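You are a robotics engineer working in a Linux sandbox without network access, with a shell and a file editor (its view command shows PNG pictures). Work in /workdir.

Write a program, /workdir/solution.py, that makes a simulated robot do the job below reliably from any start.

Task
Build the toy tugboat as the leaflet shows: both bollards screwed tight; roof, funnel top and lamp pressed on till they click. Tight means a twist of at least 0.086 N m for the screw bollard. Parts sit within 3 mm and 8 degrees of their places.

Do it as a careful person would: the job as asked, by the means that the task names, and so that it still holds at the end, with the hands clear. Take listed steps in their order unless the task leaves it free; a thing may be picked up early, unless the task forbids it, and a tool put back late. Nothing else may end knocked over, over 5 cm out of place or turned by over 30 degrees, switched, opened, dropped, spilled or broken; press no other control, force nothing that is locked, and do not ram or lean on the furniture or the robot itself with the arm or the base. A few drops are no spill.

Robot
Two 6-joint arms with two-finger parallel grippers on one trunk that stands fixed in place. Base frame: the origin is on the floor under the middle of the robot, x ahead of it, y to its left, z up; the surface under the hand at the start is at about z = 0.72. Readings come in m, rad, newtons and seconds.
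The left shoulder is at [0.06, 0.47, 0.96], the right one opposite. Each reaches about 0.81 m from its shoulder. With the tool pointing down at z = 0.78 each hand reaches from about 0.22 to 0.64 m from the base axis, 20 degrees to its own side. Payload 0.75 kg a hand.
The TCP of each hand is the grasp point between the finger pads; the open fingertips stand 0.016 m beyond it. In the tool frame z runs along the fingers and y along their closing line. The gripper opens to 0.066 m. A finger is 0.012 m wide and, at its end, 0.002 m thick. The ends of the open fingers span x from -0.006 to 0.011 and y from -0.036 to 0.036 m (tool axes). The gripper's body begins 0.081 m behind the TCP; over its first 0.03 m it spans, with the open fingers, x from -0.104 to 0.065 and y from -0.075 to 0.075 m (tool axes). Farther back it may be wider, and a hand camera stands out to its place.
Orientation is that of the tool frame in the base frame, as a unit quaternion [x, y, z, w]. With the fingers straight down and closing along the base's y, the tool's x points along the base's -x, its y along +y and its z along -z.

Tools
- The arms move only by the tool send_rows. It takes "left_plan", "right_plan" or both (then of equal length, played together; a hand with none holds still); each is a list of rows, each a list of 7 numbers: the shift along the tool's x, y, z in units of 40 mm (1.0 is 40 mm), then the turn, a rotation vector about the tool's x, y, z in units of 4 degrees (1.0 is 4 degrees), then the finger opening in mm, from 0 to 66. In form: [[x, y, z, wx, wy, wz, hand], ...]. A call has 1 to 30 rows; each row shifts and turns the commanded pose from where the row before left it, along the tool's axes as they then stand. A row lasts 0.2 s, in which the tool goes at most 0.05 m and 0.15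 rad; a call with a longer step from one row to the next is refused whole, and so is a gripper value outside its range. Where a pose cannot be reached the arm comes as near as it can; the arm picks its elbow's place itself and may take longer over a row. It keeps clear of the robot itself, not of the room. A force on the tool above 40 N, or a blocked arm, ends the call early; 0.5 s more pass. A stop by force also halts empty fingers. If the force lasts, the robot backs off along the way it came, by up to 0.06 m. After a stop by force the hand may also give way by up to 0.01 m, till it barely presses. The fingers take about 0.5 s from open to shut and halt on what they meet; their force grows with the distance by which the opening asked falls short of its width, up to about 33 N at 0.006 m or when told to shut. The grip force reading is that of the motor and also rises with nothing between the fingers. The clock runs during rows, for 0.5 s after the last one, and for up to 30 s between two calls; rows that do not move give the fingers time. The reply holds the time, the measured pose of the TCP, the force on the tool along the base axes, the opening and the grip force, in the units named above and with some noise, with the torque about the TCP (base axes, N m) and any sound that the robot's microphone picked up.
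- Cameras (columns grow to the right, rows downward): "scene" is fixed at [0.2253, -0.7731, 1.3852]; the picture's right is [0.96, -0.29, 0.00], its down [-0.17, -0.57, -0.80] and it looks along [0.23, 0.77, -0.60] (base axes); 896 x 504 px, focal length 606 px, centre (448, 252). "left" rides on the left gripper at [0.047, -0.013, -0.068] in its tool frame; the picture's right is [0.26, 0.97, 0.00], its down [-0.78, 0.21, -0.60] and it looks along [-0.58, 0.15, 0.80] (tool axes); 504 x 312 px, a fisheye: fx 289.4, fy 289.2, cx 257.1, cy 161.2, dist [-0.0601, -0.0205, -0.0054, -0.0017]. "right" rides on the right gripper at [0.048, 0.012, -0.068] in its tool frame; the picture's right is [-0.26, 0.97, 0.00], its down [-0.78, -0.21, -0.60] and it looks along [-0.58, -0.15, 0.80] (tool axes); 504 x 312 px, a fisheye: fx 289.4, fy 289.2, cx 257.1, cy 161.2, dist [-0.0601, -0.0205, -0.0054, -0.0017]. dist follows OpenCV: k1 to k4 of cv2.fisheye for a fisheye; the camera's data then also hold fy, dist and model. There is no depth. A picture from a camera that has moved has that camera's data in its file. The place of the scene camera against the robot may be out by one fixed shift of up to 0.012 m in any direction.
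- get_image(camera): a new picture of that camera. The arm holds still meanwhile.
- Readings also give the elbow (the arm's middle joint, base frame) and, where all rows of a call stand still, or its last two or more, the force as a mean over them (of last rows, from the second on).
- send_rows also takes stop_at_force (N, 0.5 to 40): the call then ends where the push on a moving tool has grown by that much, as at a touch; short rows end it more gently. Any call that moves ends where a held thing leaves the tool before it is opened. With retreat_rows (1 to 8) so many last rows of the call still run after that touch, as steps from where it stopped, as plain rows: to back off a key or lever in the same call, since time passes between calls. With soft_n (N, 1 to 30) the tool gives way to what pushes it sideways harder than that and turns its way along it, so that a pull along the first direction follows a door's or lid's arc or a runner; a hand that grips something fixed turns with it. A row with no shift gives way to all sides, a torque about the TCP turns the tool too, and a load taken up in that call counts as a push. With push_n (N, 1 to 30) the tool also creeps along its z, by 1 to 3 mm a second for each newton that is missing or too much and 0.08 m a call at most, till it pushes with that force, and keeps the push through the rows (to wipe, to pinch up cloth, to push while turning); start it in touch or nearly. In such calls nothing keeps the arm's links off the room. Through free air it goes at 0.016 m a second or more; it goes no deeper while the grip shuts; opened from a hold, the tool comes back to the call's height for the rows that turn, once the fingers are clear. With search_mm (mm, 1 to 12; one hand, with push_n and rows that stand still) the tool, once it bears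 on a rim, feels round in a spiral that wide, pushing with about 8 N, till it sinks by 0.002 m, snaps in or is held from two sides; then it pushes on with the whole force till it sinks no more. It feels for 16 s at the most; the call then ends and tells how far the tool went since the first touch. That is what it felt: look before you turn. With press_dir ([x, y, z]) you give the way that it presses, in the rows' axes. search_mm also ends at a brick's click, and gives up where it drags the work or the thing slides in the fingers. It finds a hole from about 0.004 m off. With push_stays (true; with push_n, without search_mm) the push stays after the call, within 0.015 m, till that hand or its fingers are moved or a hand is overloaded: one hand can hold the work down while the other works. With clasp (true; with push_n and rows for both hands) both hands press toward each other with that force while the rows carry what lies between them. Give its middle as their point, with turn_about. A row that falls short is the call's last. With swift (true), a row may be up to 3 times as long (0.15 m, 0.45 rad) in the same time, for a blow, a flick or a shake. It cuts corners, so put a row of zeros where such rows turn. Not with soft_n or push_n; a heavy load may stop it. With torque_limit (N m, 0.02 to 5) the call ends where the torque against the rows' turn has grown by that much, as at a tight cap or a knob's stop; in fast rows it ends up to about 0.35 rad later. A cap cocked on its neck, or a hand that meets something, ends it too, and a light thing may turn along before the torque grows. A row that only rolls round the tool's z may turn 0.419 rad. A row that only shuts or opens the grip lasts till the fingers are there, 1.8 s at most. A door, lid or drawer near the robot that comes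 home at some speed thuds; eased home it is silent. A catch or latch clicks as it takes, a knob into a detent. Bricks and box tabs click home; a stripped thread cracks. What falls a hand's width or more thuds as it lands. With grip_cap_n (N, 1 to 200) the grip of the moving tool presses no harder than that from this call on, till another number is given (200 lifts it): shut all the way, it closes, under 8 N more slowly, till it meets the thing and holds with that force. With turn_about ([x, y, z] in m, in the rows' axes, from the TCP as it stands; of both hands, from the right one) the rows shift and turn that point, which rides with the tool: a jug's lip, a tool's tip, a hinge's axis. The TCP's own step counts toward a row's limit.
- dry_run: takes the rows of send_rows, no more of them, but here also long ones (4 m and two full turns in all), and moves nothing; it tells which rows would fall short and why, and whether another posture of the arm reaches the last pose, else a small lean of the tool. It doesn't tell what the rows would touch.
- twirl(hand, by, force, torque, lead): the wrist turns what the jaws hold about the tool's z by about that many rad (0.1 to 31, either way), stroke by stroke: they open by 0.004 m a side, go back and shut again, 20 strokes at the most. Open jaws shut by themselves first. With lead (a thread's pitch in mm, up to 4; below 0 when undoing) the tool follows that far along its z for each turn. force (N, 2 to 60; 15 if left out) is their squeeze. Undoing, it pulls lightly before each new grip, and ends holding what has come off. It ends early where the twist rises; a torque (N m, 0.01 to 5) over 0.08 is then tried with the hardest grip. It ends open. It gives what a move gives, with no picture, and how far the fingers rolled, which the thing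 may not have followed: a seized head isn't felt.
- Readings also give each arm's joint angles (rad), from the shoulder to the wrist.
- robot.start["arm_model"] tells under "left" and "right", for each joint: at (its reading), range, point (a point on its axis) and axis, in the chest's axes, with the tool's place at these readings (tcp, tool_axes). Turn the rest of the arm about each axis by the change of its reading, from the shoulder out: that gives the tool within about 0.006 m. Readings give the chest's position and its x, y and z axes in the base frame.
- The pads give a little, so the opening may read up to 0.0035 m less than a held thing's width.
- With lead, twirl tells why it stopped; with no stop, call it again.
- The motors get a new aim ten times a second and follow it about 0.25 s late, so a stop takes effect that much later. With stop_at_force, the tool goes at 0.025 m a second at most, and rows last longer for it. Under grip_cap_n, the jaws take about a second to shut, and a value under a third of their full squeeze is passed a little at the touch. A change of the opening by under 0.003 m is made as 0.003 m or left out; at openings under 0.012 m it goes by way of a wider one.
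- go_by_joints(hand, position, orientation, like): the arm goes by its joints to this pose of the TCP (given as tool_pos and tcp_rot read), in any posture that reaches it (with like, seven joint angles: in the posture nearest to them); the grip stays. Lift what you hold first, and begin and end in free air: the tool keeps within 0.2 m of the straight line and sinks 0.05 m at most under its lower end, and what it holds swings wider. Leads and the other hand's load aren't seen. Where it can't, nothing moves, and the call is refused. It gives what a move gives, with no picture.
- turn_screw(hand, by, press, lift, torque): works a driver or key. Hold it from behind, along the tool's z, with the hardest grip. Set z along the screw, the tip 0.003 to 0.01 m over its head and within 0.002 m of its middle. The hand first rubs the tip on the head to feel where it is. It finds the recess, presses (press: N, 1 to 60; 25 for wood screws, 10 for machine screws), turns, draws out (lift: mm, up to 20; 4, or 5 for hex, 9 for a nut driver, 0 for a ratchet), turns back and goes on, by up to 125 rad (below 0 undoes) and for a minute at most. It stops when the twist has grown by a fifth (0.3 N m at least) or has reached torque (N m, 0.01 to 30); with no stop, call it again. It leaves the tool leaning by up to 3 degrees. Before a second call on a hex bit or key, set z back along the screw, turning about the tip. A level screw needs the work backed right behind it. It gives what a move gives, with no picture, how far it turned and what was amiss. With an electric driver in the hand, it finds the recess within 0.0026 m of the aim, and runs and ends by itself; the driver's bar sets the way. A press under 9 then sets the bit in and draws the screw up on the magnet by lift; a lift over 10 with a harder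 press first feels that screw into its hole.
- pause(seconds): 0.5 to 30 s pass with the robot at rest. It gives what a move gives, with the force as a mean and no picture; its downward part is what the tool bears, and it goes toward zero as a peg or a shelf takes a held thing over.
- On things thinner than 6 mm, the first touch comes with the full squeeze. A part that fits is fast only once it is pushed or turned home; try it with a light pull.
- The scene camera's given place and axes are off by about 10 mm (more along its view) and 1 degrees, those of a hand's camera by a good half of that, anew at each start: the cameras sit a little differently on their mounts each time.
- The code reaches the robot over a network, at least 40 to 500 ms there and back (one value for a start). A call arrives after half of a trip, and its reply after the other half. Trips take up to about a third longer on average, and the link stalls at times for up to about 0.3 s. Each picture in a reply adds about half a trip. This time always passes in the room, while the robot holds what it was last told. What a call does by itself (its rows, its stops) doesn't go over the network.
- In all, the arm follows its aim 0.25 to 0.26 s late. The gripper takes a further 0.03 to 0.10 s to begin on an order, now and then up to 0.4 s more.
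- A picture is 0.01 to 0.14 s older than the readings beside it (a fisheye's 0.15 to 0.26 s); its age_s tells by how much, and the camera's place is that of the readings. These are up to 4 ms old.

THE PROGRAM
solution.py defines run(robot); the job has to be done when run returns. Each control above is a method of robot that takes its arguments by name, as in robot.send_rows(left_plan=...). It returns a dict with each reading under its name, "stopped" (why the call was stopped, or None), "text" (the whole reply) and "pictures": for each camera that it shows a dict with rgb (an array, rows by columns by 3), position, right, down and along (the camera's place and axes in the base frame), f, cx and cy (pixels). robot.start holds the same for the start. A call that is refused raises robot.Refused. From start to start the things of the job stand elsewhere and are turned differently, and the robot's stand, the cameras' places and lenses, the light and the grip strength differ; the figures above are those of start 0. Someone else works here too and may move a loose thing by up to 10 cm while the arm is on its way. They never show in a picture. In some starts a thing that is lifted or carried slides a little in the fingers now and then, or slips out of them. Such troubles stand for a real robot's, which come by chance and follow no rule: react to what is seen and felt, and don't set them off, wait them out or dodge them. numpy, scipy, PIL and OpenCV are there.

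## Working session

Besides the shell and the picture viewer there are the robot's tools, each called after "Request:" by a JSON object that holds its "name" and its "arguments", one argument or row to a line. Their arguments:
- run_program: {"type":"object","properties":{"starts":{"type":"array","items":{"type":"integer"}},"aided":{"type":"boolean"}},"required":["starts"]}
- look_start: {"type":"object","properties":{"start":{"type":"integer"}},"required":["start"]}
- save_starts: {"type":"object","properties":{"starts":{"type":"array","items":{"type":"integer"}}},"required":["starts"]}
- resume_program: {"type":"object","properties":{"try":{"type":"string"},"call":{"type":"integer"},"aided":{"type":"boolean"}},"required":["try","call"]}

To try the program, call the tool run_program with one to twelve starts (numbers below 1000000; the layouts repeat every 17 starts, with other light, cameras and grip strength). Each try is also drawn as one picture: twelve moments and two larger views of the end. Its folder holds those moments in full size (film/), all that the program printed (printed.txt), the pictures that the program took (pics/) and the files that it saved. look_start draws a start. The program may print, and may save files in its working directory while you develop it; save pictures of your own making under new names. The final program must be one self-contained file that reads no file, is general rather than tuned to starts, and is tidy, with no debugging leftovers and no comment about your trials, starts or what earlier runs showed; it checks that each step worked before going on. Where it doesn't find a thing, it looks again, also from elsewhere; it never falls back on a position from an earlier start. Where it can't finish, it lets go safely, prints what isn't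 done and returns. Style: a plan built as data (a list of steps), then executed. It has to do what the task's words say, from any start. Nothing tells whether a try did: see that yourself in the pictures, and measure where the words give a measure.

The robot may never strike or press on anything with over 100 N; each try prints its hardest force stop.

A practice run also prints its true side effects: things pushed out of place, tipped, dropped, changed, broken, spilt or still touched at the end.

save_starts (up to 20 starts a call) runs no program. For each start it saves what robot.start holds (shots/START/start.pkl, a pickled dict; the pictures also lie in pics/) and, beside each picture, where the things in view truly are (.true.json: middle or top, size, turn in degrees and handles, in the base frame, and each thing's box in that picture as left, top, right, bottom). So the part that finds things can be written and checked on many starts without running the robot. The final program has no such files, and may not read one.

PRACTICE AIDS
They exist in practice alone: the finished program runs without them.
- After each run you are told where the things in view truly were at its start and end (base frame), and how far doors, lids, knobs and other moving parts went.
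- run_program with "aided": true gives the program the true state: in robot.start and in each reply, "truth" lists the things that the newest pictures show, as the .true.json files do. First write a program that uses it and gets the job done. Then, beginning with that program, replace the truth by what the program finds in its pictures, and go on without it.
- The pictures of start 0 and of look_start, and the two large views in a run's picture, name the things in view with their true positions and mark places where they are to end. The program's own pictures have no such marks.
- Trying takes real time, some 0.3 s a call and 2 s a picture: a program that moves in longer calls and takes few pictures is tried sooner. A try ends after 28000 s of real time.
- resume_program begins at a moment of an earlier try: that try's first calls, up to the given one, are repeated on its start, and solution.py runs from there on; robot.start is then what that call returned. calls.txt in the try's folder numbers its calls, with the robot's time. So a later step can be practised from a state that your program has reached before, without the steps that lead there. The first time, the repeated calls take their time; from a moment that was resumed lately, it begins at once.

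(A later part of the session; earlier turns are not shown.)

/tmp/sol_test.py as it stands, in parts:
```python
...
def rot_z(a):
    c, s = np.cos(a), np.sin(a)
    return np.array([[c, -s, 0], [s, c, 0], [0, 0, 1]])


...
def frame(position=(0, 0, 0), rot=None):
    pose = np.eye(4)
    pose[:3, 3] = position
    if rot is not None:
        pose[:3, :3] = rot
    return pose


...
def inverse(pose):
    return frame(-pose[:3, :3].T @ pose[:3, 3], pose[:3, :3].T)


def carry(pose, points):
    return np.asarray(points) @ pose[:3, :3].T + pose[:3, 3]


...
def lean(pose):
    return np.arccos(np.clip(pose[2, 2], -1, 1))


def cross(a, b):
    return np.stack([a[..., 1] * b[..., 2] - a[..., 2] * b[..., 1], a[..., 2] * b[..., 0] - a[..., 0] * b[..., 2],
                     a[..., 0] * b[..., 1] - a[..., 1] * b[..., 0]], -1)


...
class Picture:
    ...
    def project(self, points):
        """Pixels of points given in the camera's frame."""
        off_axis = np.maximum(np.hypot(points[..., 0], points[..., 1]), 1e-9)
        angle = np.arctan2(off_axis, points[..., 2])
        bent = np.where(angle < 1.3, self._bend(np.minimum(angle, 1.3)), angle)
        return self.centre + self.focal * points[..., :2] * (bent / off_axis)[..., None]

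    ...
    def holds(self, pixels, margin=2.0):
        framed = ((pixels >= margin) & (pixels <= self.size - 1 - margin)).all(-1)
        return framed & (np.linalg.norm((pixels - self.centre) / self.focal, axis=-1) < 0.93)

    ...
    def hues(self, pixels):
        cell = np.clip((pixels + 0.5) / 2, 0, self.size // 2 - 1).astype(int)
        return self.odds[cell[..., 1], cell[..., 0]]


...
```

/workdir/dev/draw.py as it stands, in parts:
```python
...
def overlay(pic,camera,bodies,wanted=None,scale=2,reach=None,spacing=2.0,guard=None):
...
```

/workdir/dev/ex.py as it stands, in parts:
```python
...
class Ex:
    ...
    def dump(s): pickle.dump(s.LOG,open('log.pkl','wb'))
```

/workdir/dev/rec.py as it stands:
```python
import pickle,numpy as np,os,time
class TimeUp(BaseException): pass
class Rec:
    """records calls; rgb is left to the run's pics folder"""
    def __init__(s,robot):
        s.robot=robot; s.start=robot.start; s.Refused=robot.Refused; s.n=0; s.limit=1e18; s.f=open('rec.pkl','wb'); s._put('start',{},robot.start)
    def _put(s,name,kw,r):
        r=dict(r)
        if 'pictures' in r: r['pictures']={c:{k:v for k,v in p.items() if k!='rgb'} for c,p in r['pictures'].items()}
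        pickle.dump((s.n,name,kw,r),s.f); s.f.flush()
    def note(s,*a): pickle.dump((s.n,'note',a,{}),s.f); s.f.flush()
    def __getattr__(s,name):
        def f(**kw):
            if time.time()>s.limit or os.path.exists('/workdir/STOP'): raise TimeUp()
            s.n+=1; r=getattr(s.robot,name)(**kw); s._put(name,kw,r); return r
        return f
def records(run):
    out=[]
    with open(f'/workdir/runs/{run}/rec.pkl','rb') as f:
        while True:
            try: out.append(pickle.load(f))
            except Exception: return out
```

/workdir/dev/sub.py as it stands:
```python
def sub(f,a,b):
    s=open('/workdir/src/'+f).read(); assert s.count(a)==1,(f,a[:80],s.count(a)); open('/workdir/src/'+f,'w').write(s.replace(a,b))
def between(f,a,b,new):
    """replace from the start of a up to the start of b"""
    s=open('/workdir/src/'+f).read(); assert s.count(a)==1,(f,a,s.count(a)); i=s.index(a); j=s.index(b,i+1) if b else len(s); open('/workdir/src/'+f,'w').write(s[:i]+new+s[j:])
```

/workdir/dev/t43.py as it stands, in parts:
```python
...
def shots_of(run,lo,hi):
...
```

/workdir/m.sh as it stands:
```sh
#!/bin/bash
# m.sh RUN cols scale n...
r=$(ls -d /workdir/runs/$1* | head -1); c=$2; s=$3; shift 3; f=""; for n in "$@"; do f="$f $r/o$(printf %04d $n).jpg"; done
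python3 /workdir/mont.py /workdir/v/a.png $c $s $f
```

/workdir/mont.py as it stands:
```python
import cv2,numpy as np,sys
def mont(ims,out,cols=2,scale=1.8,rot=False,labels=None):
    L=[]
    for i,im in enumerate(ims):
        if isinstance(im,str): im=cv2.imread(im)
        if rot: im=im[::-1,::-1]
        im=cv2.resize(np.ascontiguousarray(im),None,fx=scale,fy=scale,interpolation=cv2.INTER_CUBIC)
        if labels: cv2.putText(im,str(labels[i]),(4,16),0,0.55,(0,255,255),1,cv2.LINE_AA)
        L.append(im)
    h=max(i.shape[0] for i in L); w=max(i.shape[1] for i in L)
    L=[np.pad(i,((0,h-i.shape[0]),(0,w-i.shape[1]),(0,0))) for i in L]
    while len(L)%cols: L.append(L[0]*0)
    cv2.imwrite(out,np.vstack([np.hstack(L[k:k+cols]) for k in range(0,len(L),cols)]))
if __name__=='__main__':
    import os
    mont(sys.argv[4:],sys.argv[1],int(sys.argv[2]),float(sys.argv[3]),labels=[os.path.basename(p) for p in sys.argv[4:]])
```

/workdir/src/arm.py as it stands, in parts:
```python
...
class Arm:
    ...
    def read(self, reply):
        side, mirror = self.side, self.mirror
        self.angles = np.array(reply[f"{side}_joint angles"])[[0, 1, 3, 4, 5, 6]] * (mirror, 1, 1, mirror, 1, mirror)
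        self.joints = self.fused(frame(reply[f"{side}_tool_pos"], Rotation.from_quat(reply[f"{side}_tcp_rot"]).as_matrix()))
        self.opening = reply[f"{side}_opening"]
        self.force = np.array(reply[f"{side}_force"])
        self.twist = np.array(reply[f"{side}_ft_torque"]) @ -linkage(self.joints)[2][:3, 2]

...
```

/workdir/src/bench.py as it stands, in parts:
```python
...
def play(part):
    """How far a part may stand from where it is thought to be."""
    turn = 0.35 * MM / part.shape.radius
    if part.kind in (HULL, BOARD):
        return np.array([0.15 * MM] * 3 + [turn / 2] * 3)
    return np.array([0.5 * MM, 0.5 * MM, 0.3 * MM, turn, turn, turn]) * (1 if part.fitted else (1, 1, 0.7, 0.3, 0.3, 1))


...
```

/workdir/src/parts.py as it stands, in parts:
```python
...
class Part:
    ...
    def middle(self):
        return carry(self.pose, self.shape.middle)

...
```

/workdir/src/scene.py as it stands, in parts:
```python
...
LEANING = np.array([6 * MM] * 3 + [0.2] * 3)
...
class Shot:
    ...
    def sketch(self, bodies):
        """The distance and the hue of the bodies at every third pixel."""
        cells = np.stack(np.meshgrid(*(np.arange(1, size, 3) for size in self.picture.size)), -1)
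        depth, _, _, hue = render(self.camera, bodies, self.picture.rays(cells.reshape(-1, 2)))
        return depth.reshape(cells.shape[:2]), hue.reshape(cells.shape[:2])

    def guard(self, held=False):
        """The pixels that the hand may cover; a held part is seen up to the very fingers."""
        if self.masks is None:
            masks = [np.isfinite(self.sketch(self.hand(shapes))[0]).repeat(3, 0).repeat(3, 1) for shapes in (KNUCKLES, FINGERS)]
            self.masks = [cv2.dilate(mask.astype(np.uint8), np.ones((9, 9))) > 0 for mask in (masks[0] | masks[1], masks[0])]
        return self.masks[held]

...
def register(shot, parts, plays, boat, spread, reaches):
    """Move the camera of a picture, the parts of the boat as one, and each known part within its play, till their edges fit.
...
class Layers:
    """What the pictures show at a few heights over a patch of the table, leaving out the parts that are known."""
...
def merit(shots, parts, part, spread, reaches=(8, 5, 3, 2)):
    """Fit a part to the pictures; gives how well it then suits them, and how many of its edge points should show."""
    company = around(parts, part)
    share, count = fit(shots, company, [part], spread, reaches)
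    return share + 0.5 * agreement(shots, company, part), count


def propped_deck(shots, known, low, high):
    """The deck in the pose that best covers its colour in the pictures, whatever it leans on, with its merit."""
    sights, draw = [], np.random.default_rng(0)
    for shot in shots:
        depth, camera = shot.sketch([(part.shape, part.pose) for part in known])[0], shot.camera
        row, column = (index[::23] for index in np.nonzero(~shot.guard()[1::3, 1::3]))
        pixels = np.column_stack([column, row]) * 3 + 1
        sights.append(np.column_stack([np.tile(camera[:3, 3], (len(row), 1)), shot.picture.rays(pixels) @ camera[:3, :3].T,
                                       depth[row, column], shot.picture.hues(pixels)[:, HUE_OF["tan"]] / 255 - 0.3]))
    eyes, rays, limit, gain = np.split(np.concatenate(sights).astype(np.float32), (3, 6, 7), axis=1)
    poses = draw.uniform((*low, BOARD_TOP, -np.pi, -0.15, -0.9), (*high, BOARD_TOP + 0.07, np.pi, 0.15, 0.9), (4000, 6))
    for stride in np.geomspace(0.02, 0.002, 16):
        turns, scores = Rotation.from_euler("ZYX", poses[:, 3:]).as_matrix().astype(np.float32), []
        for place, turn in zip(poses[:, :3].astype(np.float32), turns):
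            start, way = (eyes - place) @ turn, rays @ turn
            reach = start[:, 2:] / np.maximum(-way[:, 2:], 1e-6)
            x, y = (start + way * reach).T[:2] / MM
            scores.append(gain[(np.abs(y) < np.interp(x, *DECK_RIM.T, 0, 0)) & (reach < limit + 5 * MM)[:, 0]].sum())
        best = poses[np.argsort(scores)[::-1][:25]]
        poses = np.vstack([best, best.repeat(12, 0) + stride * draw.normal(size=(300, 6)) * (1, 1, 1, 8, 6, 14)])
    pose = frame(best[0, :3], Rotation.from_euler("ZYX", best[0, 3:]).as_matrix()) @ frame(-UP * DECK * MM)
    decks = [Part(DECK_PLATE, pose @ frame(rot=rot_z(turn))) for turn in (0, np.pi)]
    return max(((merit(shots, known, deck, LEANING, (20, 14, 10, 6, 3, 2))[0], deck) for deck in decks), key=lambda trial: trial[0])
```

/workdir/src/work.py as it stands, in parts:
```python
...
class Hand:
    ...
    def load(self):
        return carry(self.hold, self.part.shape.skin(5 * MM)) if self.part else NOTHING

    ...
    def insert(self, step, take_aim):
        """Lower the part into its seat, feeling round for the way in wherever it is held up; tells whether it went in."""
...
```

```bash
cd /workdir; cat dev/t48.py; python3 - <<'EOF'
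import sys; sys.path.insert(0,'/workdir/dev')
from rec import records
R=records('033_start43')
for n,name,kw,r in R:
    if n in (438,439,445,446): print(n,name,{k:v for k,v in kw.items() if 'plan' not in k},r['text'][:900].replace('\n',' | '),'\n')
EOF
```

```text
"""truth of one kind over calls"""
from rec import *
import sys
run,name,lo,hi=sys.argv[1],sys.argv[2],int(sys.argv[3]),int(sys.argv[4])
for n,call,kw,r in records(run):
    if lo<=n<=hi and call!='note':
        t=[(np.round(np.array(x['centre'])*1000,1).tolist(),round(x['yaw']),round(x['tilt'],1)) for x in r.get('truth',[]) if name in x['name']]
        side=[k for k in kw if k.endswith('_plan')]; side=side[0][:-5] if side else kw.get('hand',kw.get('camera'))
        print(n,call,side,len(kw.get(f'{side}_plan',[])),kw.get(f'{side}_plan',[[0]*7])[-1][6], {k:v for k,v in kw.items() if k in('grip_cap_n','torque_limit')},np.round(np.array(r.get(f'{side}_tool_pos',[0]*3))*1000,1),r.get(f'{side}_opening'),r.get(f'{side}_force'),r.get('stopped') or '',r.get('heard') or '',t if call=='get_image' or '-a' in sys.argv else '')
438 send_rows {'grip_cap_n': 20} clock: 830.4 | left_tool_pos: [0.3267, 0.4697, 0.9994] | left_tcp_rot: [-0.004, 1.0, 0.0, 0.0] | left_force: [-1.1, -0.1, 0.4] | left_mean force: [0.42, 0.13, -0.08] | left_ft_torque: [0.0, -0.01, -0.02] | left_opening: 0.0414 | left_grip_force: 0.1 | left_joint angles: [0.002, -0.281, 0.0, 2.072, 0.0, 1.353, 0.01] | left_elbow: [0.0339, 0.47, 1.2651] | right_tool_pos: [0.5107, -0.0825, 0.7944] | right_tcp_rot: [0.873, -0.472, -0.112, -0.05] | right_force: [1.1, 0.2, 5.5] | right_mean force: [-1.54, -0.74, 2.27] | right_ft_torque: [-0.08, 0.13, -0.04] | right_opening: 0.0244 | right_grip_force: 17.9 | right_joint angles: [0.628, 1.134, 0.0, 0.585, 0.248, 1.433, -1.559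] | right_elbow: [0.3, -0.295, 1.0329] | right joints allow a turn about the tool's z of: [4.538, -1.396] | chest position: [-0.0003, 0.0002, 0.9602] | chest axes: [[1.0, 0.0, 0.0001], [0.0, 1.0, 0.0], [-0.0001, 0.0, 1.0]] 

439 send_rows {'torque_limit': 0.13} clock: 834.9 | left_tool_pos: [0.3267, 0.4697, 0.9994] | left_tcp_rot: [-0.004, 1.0, 0.0, 0.0] | left_force: [-0.1, -0.1, 1.1] | left_ft_torque: [0.0, 0.01, 0.0] | left_opening: 0.0414 | left_grip_force: 0.0 | left_joint angles: [0.002, -0.281, 0.0, 2.072, 0.0, 1.353, 0.01] | left_elbow: [0.0339, 0.47, 1.2651] | right_tool_pos: [0.511, -0.0817, 0.7945] | right_tcp_rot: [-0.395, 0.911, 0.043, 0.112] | right_force: [-0.8, -0.7, 0.6] | right_ft_torque: [0.1, 0.13, -0.09] | right_opening: 0.0246 | right_grip_force: 18.8 | right_joint angles: [0.705, 0.888, 0.0, 1.075, 0.021, 0.939, -0.126] | right_elbow: [0.2661, -0.295, 1.103] | right joints allow a turn about the tool's z of: [3.142, -2.793] | chest position: [-0.0002, 0.0002, 0.9602] | chest axes: [[1.0, 0.0, 0.0], [0.0, 1.0, 0.0], [0.0, 0.0, 1.0]] | stopped in row 12 (right hand): the torque grew by the amount asked; the commanded pose is now the measured one 

445 send_rows {} clock: 842.9 | left_tool_pos: [0.3267, 0.4697, 0.9994] | left_tcp_rot: [-0.004, 1.0, 0.0, 0.0] | left_force: [-0.6, 0.5, 0.1] | left_ft_torque: [0.01, -0.02, -0.01] | left_opening: 0.0414 | left_grip_force: 0.1 | left_joint angles: [0.002, -0.281, 0.0, 2.072, 0.0, 1.353, 0.01] | left_elbow: [0.0339, 0.47, 1.2651] | right_tool_pos: [0.511, -0.0837, 0.7945] | right_tcp_rot: [0.767, -0.631, -0.094, -0.072] | right_force: [5.5, 2.4, -1.5] | right_ft_torque: [0.04, -0.01, 0.04] | right_opening: 0.0242 | right_grip_force: 18.4 | right_joint angles: [0.635, 1.005, 0.0, 0.843, 0.232, 1.208, -1.203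] | right_elbow: [0.2888, -0.301, 1.0711] | right joints allow a turn about the tool's z of: [4.189, -1.745] | chest position: [-0.0002, 0.0002, 0.9602] | chest axes: [[1.0, 0.0, 0.0], [0.0, 1.0, 0.0], [0.0, 0.0, 1.0]] 

446 send_rows {} clock: 843.9 | left_tool_pos: [0.3267, 0.4697, 0.9994] | left_tcp_rot: [-0.004, 1.0, 0.0, 0.0] | left_force: [0.6, -0.2, 0.0] | left_ft_torque: [0.0, 0.0, 0.0] | left_opening: 0.0414 | left_grip_force: 0.1 | left_joint angles: [0.002, -0.281, 0.0, 2.072, 0.0, 1.353, 0.01] | left_elbow: [0.0339, 0.47, 1.2651] | right_tool_pos: [0.5104, -0.0835, 0.7946] | right_tcp_rot: [0.767, -0.631, -0.094, -0.071] | right_force: [1.7, 1.2, 4.4] | right_ft_torque: [-0.03, 0.11, -0.01] | right_opening: 0.0242 | right_grip_force: 19.0 | right_joint angles: [0.637, 1.005, 0.0, 0.843, 0.232, 1.208, -1.201] | right_elbow: [0.2888, -0.301, 1.0711] | right joints allow a turn about the tool's z of: [4.189, -1.745] | chest position: [-0.0003, 0.0002, 0.9602] | chest axes: [[1.0, 0.0, 0.0001], [0.0, 1.0, 0.0], [-0.0001, 0.0, 1.0]] 
```

```bash
cd /workdir; grep -v "steer\|in hand\|opened\|saved" runs/033_start46/log.txt | awk '$1>=985 && $1<=1075' | cut -c1-200; echo; grep -v "steer\|in hand\|opened\|saved" runs/033_start37/log.txt | awk '$1>=630 && $1<=890' | cut -c1-160 | grep -v doubtful; ./m.sh 033_start46 3 0.8 $(ls runs/033_start46/o10[3-7]*.jpg | sed 's/.*o\([0-9]*\).jpg/\1/' | tail -6)
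```

```text
 986   gripped 30.80 32.00 1.29 1.02
 987   look 0.71 trim [-0.5 0.5 -0.3 -0.1 -0.2 -0.0] host None/boat/[0.3 1.8 0.7] o0987
 988   low route 21 [50.1 75.0 88.6 88.7 88.7 88.7 92.4 92.6 102.8 102.8 104.7]
 991     slid? 0.02 0.42
 991   look 0.83 trim [-0.2 0.1 -0.2 -0.1 -0.0 -0.2] host [0.0 0.3 0.0 -0.0 0.0 -0.1]/boat/[0.2 1.6 0.6] o0991
 993     slid? 0.01 0.80
 993   look 0.85 trim [-2.1 0.3 -2.9 -0.2 -0.6 -0.1] host [-0.0 -0.1 -0.1 -0.0 0.0 -0.0]/boat/[0.1 1.4 0.6] o0993
1004   put True 2.36 1.12
1008   sits? [79.1 75.5 77.8] 0.88 -0.47 0.61 None/boat/[-0.5 1.0 0.7] o1008
1012   sits? [74.1 73.2 68.6] 0.83 0.31 1.10 None/boat/[-0.7 0.2 0.7] o1012
1012 time starboard life ring 1756 real 3194 cpu 207
1012 STEP cabin
1012 cabin right tilt 25.00 toll 12.68 relay
1018   look 0.78 trim [-0.7 -0.8 1.0 0.3 -0.0 -0.0] part 0.75/608 [-0.7 -0.7 -0.0 0.0 -0.0 -1.1] None/boat/[-0.7 0.2 0.7] o1018
1025   gripped 55.00 55.70 0.85 -0.26
1026   look 1.00 trim [-0.8 -1.3 0.7 0.3 -0.0 -0.0] host None/boat/[-0.7 0.2 0.7] o1026
1027   low route 30 [79.1 79.1 79.1 79.1 111.8 139.1 139.5 146.4 146.4 142.3 135.3 131.4 108.2 83.0 63.3]
1031   look 0.51 trim [-0.9 0.5 -0.5 -0.2 -0.2 0.1] host None/boat/[-0.8 0.1 0.6] o1031
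1033   look 0.98 trim [-0.8 0.6 -0.4 -0.2 -0.2 0.1] host None/boat/[-0.8 0.1 0.6] o1033
1039   look 0.51 trim [-0.7 0.5 -0.3 -0.2 -0.2 0.1] part 1.05/616 [0.9 -0.9 0.0 -0.0 -0.0 0.2] None/boat/[-0.8 0.1 0.6] o1039
1039 cabin right tilt -40.00 toll 4.83 
1042   look 0.70 trim [0.7 1.2 -0.8 -0.1 0.2 -0.1] part 1.27/719 [-0.2 0.3 0.0 0.0 -0.0 0.0] None/boat/[-1.6 0.1 0.3] o1042
1046   gripped 55.00 55.70 1.21 1.19
1047   look 1.00 trim [0.7 1.2 -0.8 -0.0 0.1 -0.1] host None/boat/[-1.6 0.6 0.2] o1047
1048   low route 51 [58.5 58.5 61.9 67.8 73.6 79.0 83.3 86.0 87.8 88.8 88.9 88.9 89.1 91.3 96.9 102.4 106.0 109.5 115.5 119.5 124.0 126.1 127.0 125.3 124.8 124.8]
1051 !! setback cabin the right arm was stopped: stopped in row 12 (right hand): the held thing left the tool; the commanded pose is now the measured one
1053 STEP cabin
1063   seek [524.9 -19.8 743.0] [cabin] o1063 o1063 o1063
1063   doubtful cabin 0.67 [671.6 -70.6 771.4] 0.00
1063   doubtful cabin 0.58 [475.1 21.8 771.4] 0.00
1073   seek [671.6 -70.6 771.4] [cabin] o1073 o1073 o1073
1073   found cabin 0.88 [720.5 -133.9 738.0] 122.00
1073 !! setback cabin there is no way to grip the cabin
1074 STEP cabin
1074 !! setback cabin there is no way to grip the cabin
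1075 STEP cabin
1075 !! setback cabin there is no way to grip the cabin

 630   sits? [83.0 60.6 83.0] 1.34 -1.75 0.80 None/boat/[-0.8 -0.6 0.4] o0630
 630 time starboard life ring 1273 real 2038 cpu 48
 630 STEP cabin
 630 cabin right tilt -35.00 toll 1.62 
 636   look 0.83 trim [-0.3 -0.2 -0.5 0.0 -0.2 0.1] part 1.01/837 [-0.1 0.2 -0.0 0.0 -0.0 0.0] None/boat/[-0.8 -0.6 0.4] o0636
 641   gripped 55.10 55.70 0.78 0.93
 642   look 0.87 trim [-0.1 -0.3 -0.7 -0.0 -0.2 0.2] host None/boat/[-0.8 -0.6 0.4] o0642
 643   low route 14 [59.8 72.5 104.7 132.2 131.5 130.7 124.0]
 646 !! INJECT cabin 8 [524.3 -13.2 855.4]
 647 !! setback cabin injected drop
 649 STEP cabin
 653   sits? [37.4 35.0 37.8] 1.09 1.85 3.96 None/boat/[-0.7 -0.6 0.4] o0653
 656   sits? [20.8 26.3 20.9] 0.74 4.77 0.74 None/boat/[-0.8 -0.6 0.3] o0656
 665   seek [522.7 -3.7 743.0] [cabin] o0665 o0665 o0665
 677   seek [634.7 75.1 777.8] [cabin] o0677 o0677 o0677
 688   seek [668.2 -110.2 763.9] [cabin] o0688 o0688 o0688
 699   seek [510.9 25.7 743.0] [cabin] o0699 o0699 o0699
 708   seek [653.5 92.2 763.9] [cabin] o0708 o0708 o0708
 717   seek [381.4 124.6 738.0] [cabin] o0717 o0717 o0717
 726   seek [230.7 127.0 766.8] [cabin] o0726 o0726 o0726
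 735   seek [581.4 124.6 738.0] [cabin] o0735 o0735 o0735
 744   seek [653.2 208.2 763.9] [cabin] o0744 o0744 o0744
 755   seek [381.4 -55.4 738.0] [cabin] o0755 o0755 o0755
 764   seek [231.7 -53.9 763.9] [cabin] o0764 o0764 o0764
 773   seek [231.7 -118.2 763.9] [cabin] o0773 o0773 o0773
 782   seek [581.4 -55.4 738.0] [cabin] o0782 o0782 o0782
 793   seek [633.7 88.0 777.8] [cabin] o0793 o0793 o0793
 802   seek [381.4 314.6 738.0] [cabin] o0802 o0802 o0802
 811   seek [226.0 251.7 763.9] [cabin] o0811 o0811 o0811
 820   seek [530.9 416.4 763.9] [cabin] o0820 o0820 o0820
 829   seek [581.4 314.6 738.0] [cabin] o0829 o0829 o0829
 839   seek [510.9 401.5 761.2] [cabin] o0839 o0839 o0839
 848   seek [654.9 327.4 763.9] [cabin] o0848 o0848 o0848
 859   seek [381.4 -245.4 738.0] [cabin] o0859 o0859 o0859
 868   seek [512.8 -333.3 763.9] [cabin] o0868 o0868 o0868
 877   seek [410.9 -334.0 763.9] [cabin] o0877 o0877 o0877
 886   seek [581.4 -245.4 738.0] [cabin] o0886 o0886 o0886
 886   found cabin 1.09 [647.7 -209.6 746.0] 145.41
 886 !! setback cabin there is no way to grip the cabin
 887 STEP cabin
 887 !! setback cabin there is no way to grip the cabin
 888 STEP cabin
 888 !! setback cabin there is no way to grip the cabin
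 889 STEP cabin
 889 !! setback cabin there is no way to grip the cabin
 890 STEP cabin
 890 !! setback cabin there is no way to grip the cabin
```

View /workdir/v/a.png

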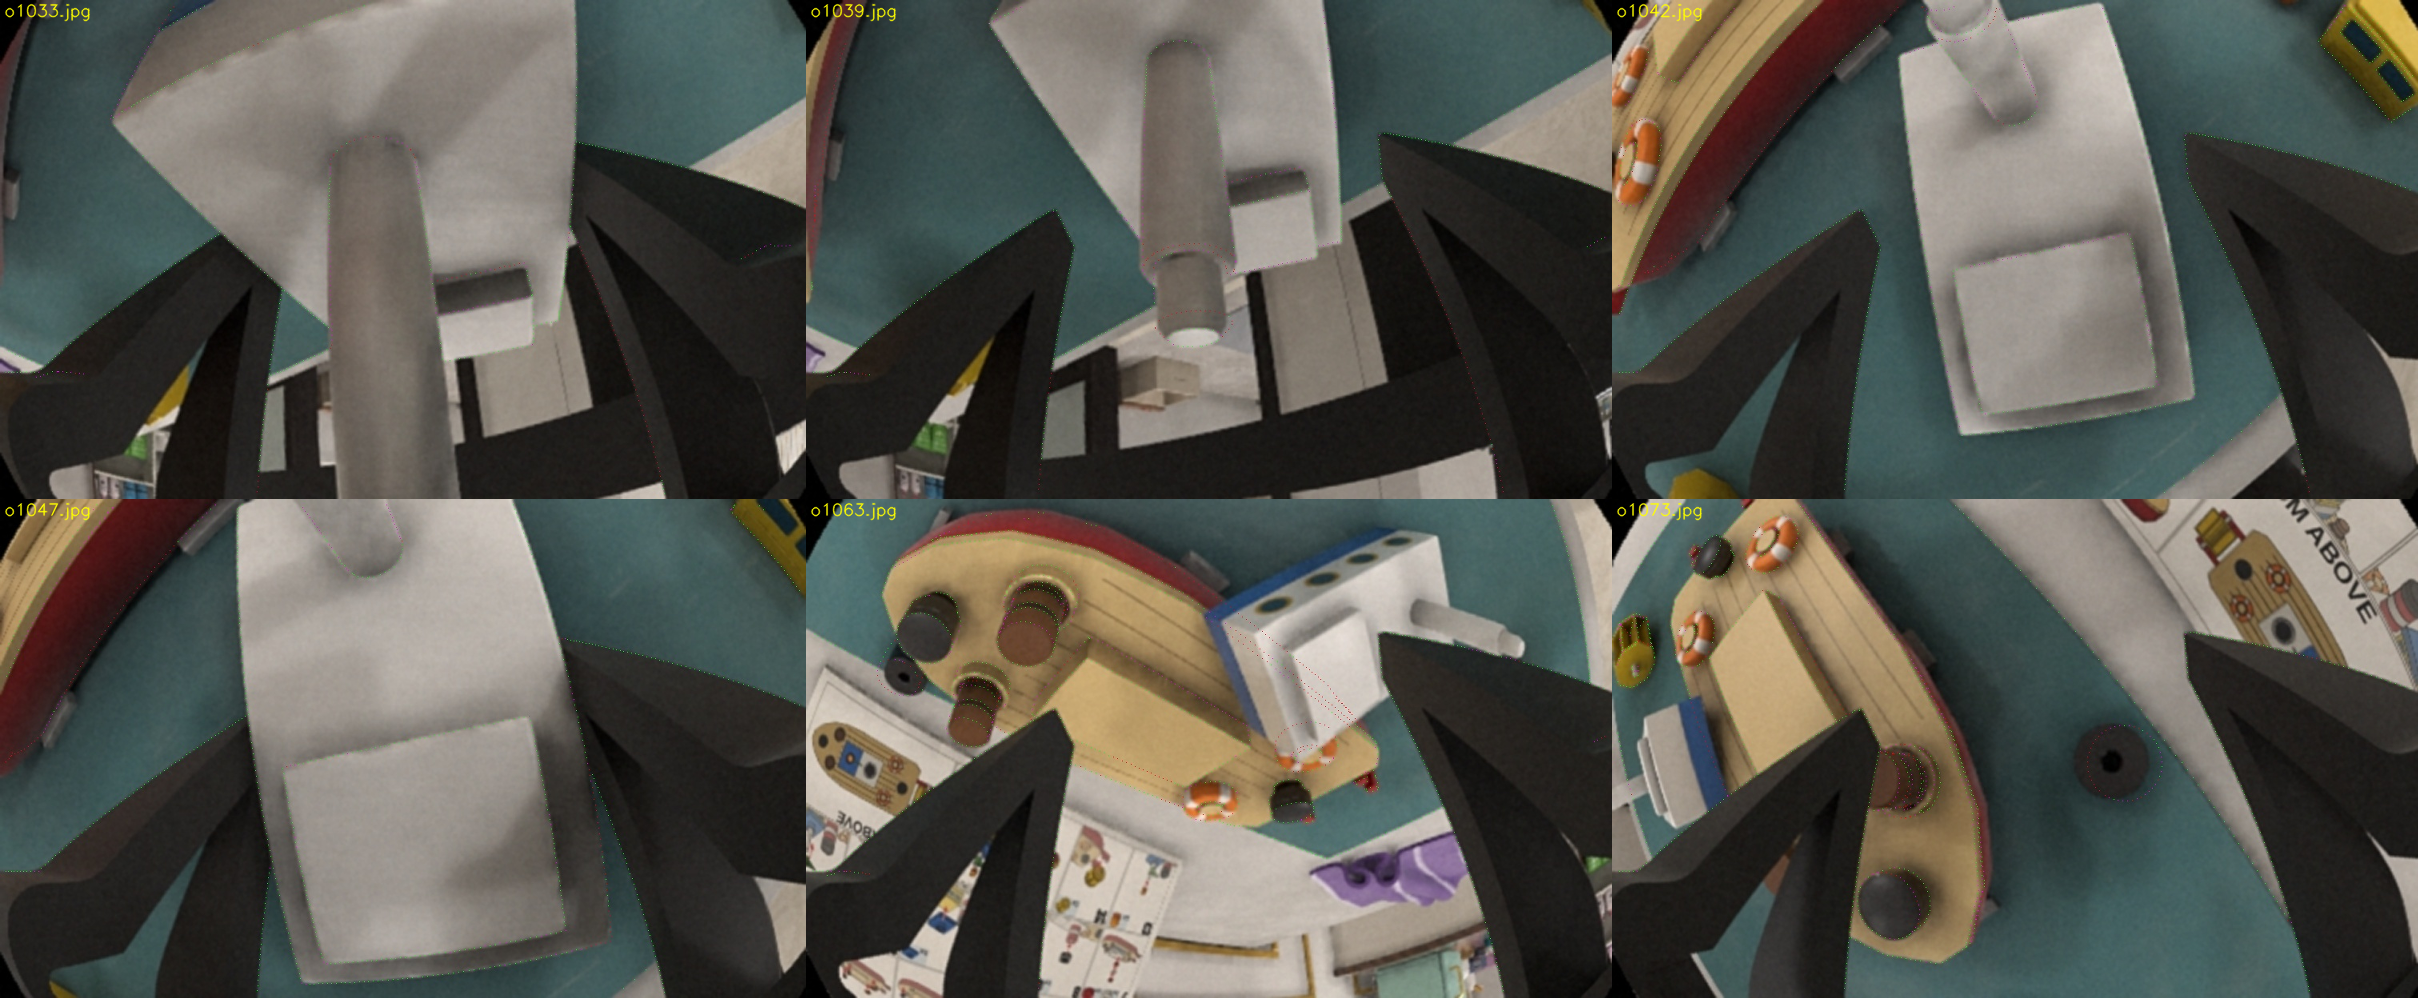

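```bash
cd /workdir; python3 - <<'EOF'
import sys; sys.path.insert(0,'/workdir/dev')
from sub import *
between('scene.py','def propped_deck',None,'''def propped(shots, known, layers, kind):
    """The poses, whatever they lean on, in which a part best covers its colours in the pictures; they are bred in a few flocks."""
    draw, shape, views = np.random.default_rng(0), kind.shape, []
    corners = shape.vertices[shape.quads]
    areas = np.linalg.norm(cross(corners[:, 2] - corners[:, 0], corners[:, 3] - corners[:, 1]), axis=1) * (shape.paints >= 0)
    faces = np.searchsorted(np.cumsum(areas), np.linspace(0, areas.sum(), 302)[1:-1])
    blend = np.einsum("pi,pj->pij", *(np.column_stack([share, 1 - share]) for share in draw.random((2, len(faces)))))
    points = np.einsum("pk,pkd->pd", blend.reshape(-1, 4), corners[faces][:, [0, 1, 3, 2]]) - shape.middle
    for shot in shots:
        depth, hue = shot.sketch([(part.shape, part.pose) for part in known])
        odds = shot.picture.hues(np.argwhere(depth > 0)[:, ::-1] * 3 + 1).reshape(*depth.shape, -1) @ ALIKE / 255
        due = np.where(np.isfinite(depth), hue, HUE_OF["white"])[..., None] == np.arange(len(HUES))
        gain = odds - (odds * cv2.dilate(due.astype(np.uint8), np.ones((3, 3)))).max(2, keepdims=True) - 0.1
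        views.append((shot.picture, inverse(shot.camera), np.where(shot.guard()[1::3, 1::3], 0, depth + 4 * MM), gain))

    def scores(placed, normals, paints):
        cell = np.clip(((placed[..., :2] - layers.low) / layers.cell).astype(int), 0, np.array(layers.floor.shape) - 1)
        total = -1.0 * (placed[..., 2] < layers.floor[cell[..., 0], cell[..., 1]] - 4 * MM)
        for picture, view, depth, gain in views:
            seen = carry(view, placed)
            pixels, reach = picture.project(seen), np.linalg.norm(seen, axis=-1)
            column, row = np.moveaxis(np.clip(pixels, 0, picture.size - 1).astype(int) // 3, -1, 0)
            facing = 1 if normals is None else np.maximum(-(normals @ view[:3, :3].T * seen).sum(-1) / reach, 0)
            total = total + gain[row, column, paints] * facing * (picture.holds(pixels) & (reach < depth[row, column]))
        return total

    spots = draw.uniform((*layers.low, TABLE_TOP), (*(layers.low + np.array(layers.floor.shape) * layers.cell), BOARD_TOP + 0.11), (60000, 3))
    spots = spots[np.argsort(-scores(spots[:, None], None, np.unique(shape.paints[faces])).max(1))[:int(8000 * shape.radius)]]
    for _ in range(6):
        places, turns = draw.choice(spots, 500), Rotation.from_quat(draw.normal(size=(500, 4))).as_matrix()
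        for stride in np.geomspace(0.5, 0.04, 18):
            across = turns.transpose(0, 2, 1)
            totals = scores(points @ across + places[:, None], shape.normals[faces] @ across, shape.paints[faces]).sum(1)
            best, strides = np.argsort(-totals)[:12].repeat(10), stride * (np.arange(120) % 10 / 9)[:, None]
            places = places[best] + draw.normal(size=(120, 3)) * strides * min(shape.radius, 0.06) * 0.6
            turns = Rotation.from_rotvec(draw.normal(size=(120, 3)) * strides * 1.5).as_matrix() @ turns[best]
        yield totals.max(), frame(places[0], turns[0]) @ frame(-shape.middle)
''')
EOF
cat > dev/t56.py <<'EOF'
from t43 import *
def case(run,lo,hi,kind,c,show=False):
    st=pickle.load(open(sorted(glob.glob(f'/workdir/runs/{run}/state*.pkl'))[-1],'rb'))
    shots,_=shots_of(run,lo,hi)
    o=pickle.load(open(f'/workdir/runs/{run}/o{hi:04d}.pkl','rb')); P=[Part(KINDS[k],p) for k,p in o['parts']]
    for p in P: p.fitted=p.kind in(HULL,BOARD) or p.middle[2]>0.775
    first=[p.pose.copy() for p in P]
    for s in shots:
        register(s,P,{p:play(p) for p in P},[p for p in P if p.fitted and p.kind is not BOARD],DRIFT,(8,4,2))
        for p,f in zip(P,first): p.pose=f.copy()
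    c=np.array(c); t=time.time(); Ly=Layers(shots,P,c-0.15,c+0.15,2*MM)
    out=sorted(propped(shots,P,Ly,kind),key=lambda x:-x[0]); t=time.time()-t; res=[]
    for sc,pose in out:
        d=Part(kind,pose); w=merit(shots,P,d,LEANING,(20,14,10,6,3,2))[0]; res.append((w,sc,d))
    print(run,lo,len(shots),f'{t:.1f}s',' | '.join(f'{sc:.0f} {w:.2f} {(d.middle*1000).round().astype(int).tolist()} {np.degrees(lean(d.pose)):.0f}' for w,sc,d in res),flush=True)
    d=max(res,key=lambda x:x[0])[2]
    if show: cv2.imwrite('/workdir/v/a.png',np.hstack([overlay(s.picture,s.camera,[(p.shape,p.pose) for p in P+[d]],reach=2,spacing=3.0) for s in shots]))
    return d
if __name__=='__main__':
    d=case('033_start46',1054,1063,CABIN_BOX,(0.525,-0.02),True); pickle.dump(d.pose,open('cab46.pkl','wb'))
    case('033_start46',1064,1073,CABIN_BOX,(0.67,-0.07))
    case('032_start4',406,414,DECK_PLATE,(0.555,0.03)); case('032_start4',435,445,DECK_PLATE,(0.43,0.12))
    case('033_start37',657,665,CABIN_BOX,(0.52,0)); case('033_start37',678,688,CABIN_BOX,(0.668,-0.11)); case('033_start37',727,735,CABIN_BOX,(0.58,0.12)); case('033_start37',774,782,CABIN_BOX,(0.58,-0.055))
    case('033_start37',878,886,CABIN_BOX,(0.58,-0.245))
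EOF
cd dev; python3 t56.py
```

```text
033_start46 1054 3 2.3s 152 1.33 [459, 4, 797] 35 | 152 1.33 [459, 4, 797] 35 | 151 1.33 [459, 4, 797] 35 | 151 1.32 [459, 4, 797] 35 | 151 1.33 [459, 4, 797] 35 | 151 1.33 [459, 4, 797] 35
033_start46 1064 3 2.5s 21 0.65 [503, -44, 833] 101 | 21 0.50 [522, -53, 867] 65 | 21 0.42 [496, -46, 802] 72 | 19 0.42 [515, -70, 822] 96 | 13 0.56 [516, -45, 829] 82 | 0 0.00 [807, 44, 807] 153
032_start4 406 3 2.3s 127 0.68 [485, 31, 756] 148 | 125 0.81 [477, 25, 768] 33 | 123 0.67 [477, 21, 768] 32 | 123 0.80 [477, 8, 769] 33 | 121 0.66 [477, 34, 768] 33 | 120 0.76 [477, 41, 768] 33
032_start4 435 3 2.1s 155 0.67 [483, 20, 758] 152 | 153 0.68 [471, 21, 774] 32 | 151 0.65 [470, 23, 775] 31 | 147 0.65 [471, 24, 775] 32 | 142 0.59 [469, 32, 778] 30 | 110 0.42 [502, 91, 776] 16
033_start37 657 3 2.1s 13 0.58 [674, -180, 778] 65 | 9 0.45 [680, -167, 759] 124 | 0 0.70 [419, -169, 858] 147 | 0 0.24 [380, -177, 843] 105 | 0 0.04 [385, -173, 789] 131 | 0 0.56 [391, -177, 820] 137
033_start37 678 3 2.0s 21 0.53 [678, -196, 774] 72 | 20 0.52 [673, -226, 739] 113 | 13 0.45 [697, -221, 772] 70 | 11 0.44 [686, -212, 786] 72 | 9 0.46 [677, -186, 780] 59 | 6 0.36 [693, -227, 795] 33
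033_start37 727 3 2.1s 2 0.64 [608, -20, 870] 132 | 1 0.33 [547, -29, 875] 167 | 0 0.00 [405, 187, 834] 107 | 0 0.00 [389, 183, 788] 134 | 0 0.00 [392, 238, 854] 153 | 0 0.00 [415, 175, 790] 72
033_start37 774 3 2.1s 15 0.47 [677, -185, 779] 62 | 14 0.45 [677, -185, 776] 65 | 13 0.49 [680, -190, 780] 64 | 11 0.54 [673, -179, 790] 52 | 9 0.39 [665, -184, 795] 65 | 8 0.49 [696, -208, 767] 74
033_start37 878 3 2.0s 23 1.20 [648, -210, 746] 145 | 22 1.21 [648, -210, 746] 145 | 22 1.21 [648, -210, 746] 145 | 20 0.50 [689, -166, 746] 120 | 19 1.20 [648, -210, 746] 145 | 18 0.49 [682, -176, 779] 92
```

```bash
cd /workdir; python3 - <<'EOF'
import sys; sys.path.insert(0,'/workdir/dev')
from sub import *
sub('scene.py','''.sum(-1) / reach, 0)
''','''.sum(-1), 0) * 0.04 / reach ** 3
''')
s=open('dev/t56.py').read()
s=s.replace("case('032_start4',435,445,DECK_PLATE,(0.43,0.12))","case('032_start4',435,445,DECK_PLATE,(0.43,0.12)); case('032_start4',415,423,DECK_PLATE,(0.555,0.02)); case('032_start4',468,478,DECK_PLATE,(0.43,-0.06))")
open('dev/t56.py','w').write(s)
EOF
cd dev; python3 t56.py
```

```text
033_start46 1054 3 2.3s 169 1.32 [459, 4, 797] 35 | 167 1.32 [459, 4, 797] 35 | 166 1.33 [459, 4, 797] 35 | 165 1.32 [459, 4, 797] 35 | 165 1.33 [459, 4, 797] 35 | 148 1.10 [459, 4, 797] 35
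033_start46 1064 3 2.1s 18 0.42 [515, -70, 822] 96 | 18 0.44 [513, -57, 840] 79 | 12 0.37 [501, -25, 820] 142 | 0 0.17 [804, 14, 782] 151 | 0 0.00 [814, -87, 834] 111 | 0 0.00 [538, -204, 804] 77
032_start4 406 3 2.2s 115 0.66 [478, 28, 767] 32 | 114 0.81 [477, 38, 768] 33 | 113 0.65 [477, 38, 770] 35 | 112 0.78 [477, 8, 769] 33 | 112 0.74 [485, 25, 756] 150 | 107 0.81 [477, 57, 768] 33
032_start4 435 3 2.2s 115 0.59 [446, 35, 810] 18 | 115 0.56 [435, 39, 813] 30 | 107 0.69 [466, 14, 779] 164 | 92 0.46 [498, 99, 787] 27 | 92 0.48 [498, 99, 786] 24 | 91 0.51 [471, 51, 790] 8
032_start4 415 3 2.2s 1698 0.43 [488, 60, 816] 126 | 146 0.52 [475, 14, 775] 17 | 146 0.52 [475, 12, 774] 22 | 141 0.47 [484, -8, 814] 30 | 138 0.53 [495, 6, 800] 25 | 130 0.52 [479, 17, 815] 145
032_start4 468 3 2.3s 285 0.46 [444, -17, 818] 77 | 143 1.38 [477, 8, 768] 33 | 143 1.38 [477, 8, 768] 33 | 141 1.38 [477, 8, 768] 33 | 140 1.38 [477, 8, 768] 33 | 139 0.63 [473, 17, 797] 5
033_start37 657 3 2.3s 0 0.13 [490, 185, 835] 122 | 0 0.20 [369, -189, 835] 79 | 0 0.08 [457, 189, 852] 82 | 0 0.11 [403, -181, 831] 93 | 0 0.64 [407, -189, 811] 156 | 0 0.52 [405, -158, 840] 145
033_start37 678 3 2.3s 20 0.50 [679, -192, 780] 64 | 18 0.56 [734, -200, 776] 68 | 16 0.47 [664, -222, 742] 105 | 15 0.49 [668, -227, 743] 105 | 9 0.47 [679, -246, 756] 108 | 0 0.08 [740, 22, 906] 127
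033_start37 727 3 2.3s 5 0.59 [613, -33, 827] 127 | 4 0.51 [640, -68, 829] 61 | 3 0.63 [635, -39, 838] 113 | 2 0.48 [638, -92, 823] 103 | 0 0.00 [409, 163, 783] 100 | 0 0.00 [406, 175, 807] 63
033_start37 774 3 2.3s 12 0.51 [674, -185, 783] 66 | 10 0.45 [677, -188, 792] 48 | 9 0.40 [672, -177, 797] 78 | 8 0.41 [668, -183, 801] 102 | 8 0.45 [675, -183, 780] 56 | 5 0.44 [680, -216, 757] 127
033_start37 878 3 2.2s 18 1.20 [648, -210, 746] 145 | 15 0.49 [689, -166, 749] 117 | 15 0.57 [681, -159, 753] 116 | 13 0.45 [675, -164, 746] 141 | 12 0.50 [681, -171, 773] 97 | 10 0.43 [681, -162, 741] 134
```

```bash
cd /workdir; python3 - <<'EOF'
import sys; sys.path.insert(0,'/workdir/dev')
from sub import *
sub('scene.py','''.sum(-1), 0) * 0.04 / reach ** 3
''','''.sum(-1) / reach, 0)
''')
s=open('dev/t56.py').read()
s=s.replace("d=Part(kind,pose); w=merit(shots,P,d,LEANING,(20,14,10,6,3,2))[0]; res.append((w,sc,d))","res.append(max([(merit(shots,P,d,LEANING*(3,3,3,1,1,1),(26,20,14,10,6,3,2))[0],sc,d) for d in (Part(kind,pose),Part(kind,pose@frame(rot=rot_z(np.pi))))],key=lambda x:x[0]))")
open('dev/t56.py','w').write(s)
EOF
cd dev; time python3 t56.py
```

```text
033_start46 1054 3 2.4s 152 1.33 [459, 4, 797] 35 | 152 1.32 [459, 4, 797] 35 | 151 1.32 [459, 4, 797] 35 | 151 1.33 [459, 4, 797] 35 | 151 1.32 [459, 4, 797] 35 | 151 1.33 [459, 4, 797] 35
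033_start46 1064 3 2.6s 21 0.71 [493, -32, 829] 92 | 21 0.53 [524, -53, 868] 67 | 21 0.48 [511, -55, 812] 89 | 19 0.51 [513, -69, 835] 74 | 13 0.57 [507, -42, 811] 98 | 0 0.84 [807, 45, 790] 149
032_start4 406 3 2.3s 127 0.99 [484, 10, 757] 148 | 125 1.31 [477, 8, 768] 34 | 123 1.31 [477, 8, 768] 34 | 123 1.32 [477, 8, 768] 34 | 121 0.99 [477, 17, 768] 33 | 120 0.93 [477, 26, 768] 33
032_start4 435 3 2.3s 155 1.37 [484, 8, 757] 146 | 153 1.33 [477, 8, 768] 34 | 151 1.33 [477, 8, 768] 34 | 147 1.33 [477, 8, 768] 34 | 142 1.32 [477, 8, 768] 34 | 110 0.47 [505, 89, 768] 18
032_start4 415 3 2.4s 142 1.31 [477, 8, 768] 33 | 139 1.45 [484, 8, 757] 147 | 139 1.31 [477, 8, 768] 33 | 137 1.45 [484, 8, 757] 147 | 137 1.31 [477, 8, 768] 33 | 133 1.45 [484, 8, 757] 147
032_start4 468 3 2.3s 206 1.38 [477, 8, 768] 33 | 206 1.38 [477, 8, 768] 33 | 205 1.38 [477, 8, 768] 33 | 205 1.38 [477, 8, 768] 33 | 205 1.38 [477, 8, 768] 33 | 204 1.46 [484, 8, 757] 147
033_start37 657 3 2.3s 13 0.52 [676, -188, 763] 70 | 9 0.53 [676, -175, 762] 126 | 0 0.75 [432, -150, 872] 152 | 0 0.75 [374, -175, 860] 104 | 0 0.13 [381, -174, 792] 131 | 0 0.47 [388, -168, 813] 129
033_start37 678 3 2.3s 21 0.52 [679, -197, 770] 74 | 20 0.56 [675, -224, 735] 114 | 13 0.46 [697, -221, 773] 69 | 11 0.52 [685, -215, 784] 72 | 9 0.51 [676, -185, 775] 64 | 6 0.38 [693, -223, 803] 41
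033_start37 727 3 2.2s 2 0.63 [610, -30, 863] 144 | 1 0.44 [550, -16, 879] 157 | 0 0.01 [409, 186, 832] 107 | 0 0.00 [389, 183, 788] 134 | 0 0.00 [392, 238, 854] 153 | 0 0.00 [415, 175, 790] 72
033_start37 774 3 2.2s 15 0.45 [680, -190, 778] 66 | 14 0.47 [676, -191, 761] 76 | 13 0.49 [680, -193, 774] 72 | 11 0.50 [676, -187, 782] 63 | 9 0.38 [671, -179, 793] 67 | 8 0.53 [697, -203, 766] 65
033_start37 878 3 2.3s 23 1.24 [648, -210, 746] 145 | 22 1.24 [648, -210, 746] 145 | 22 1.24 [648, -210, 746] 145 | 20 0.47 [682, -163, 745] 128 | 19 1.24 [648, -210, 746] 145 | 18 0.51 [681, -176, 781] 92
real	0m56.193s
user	1m23.531s
sys	0m0.547s
```

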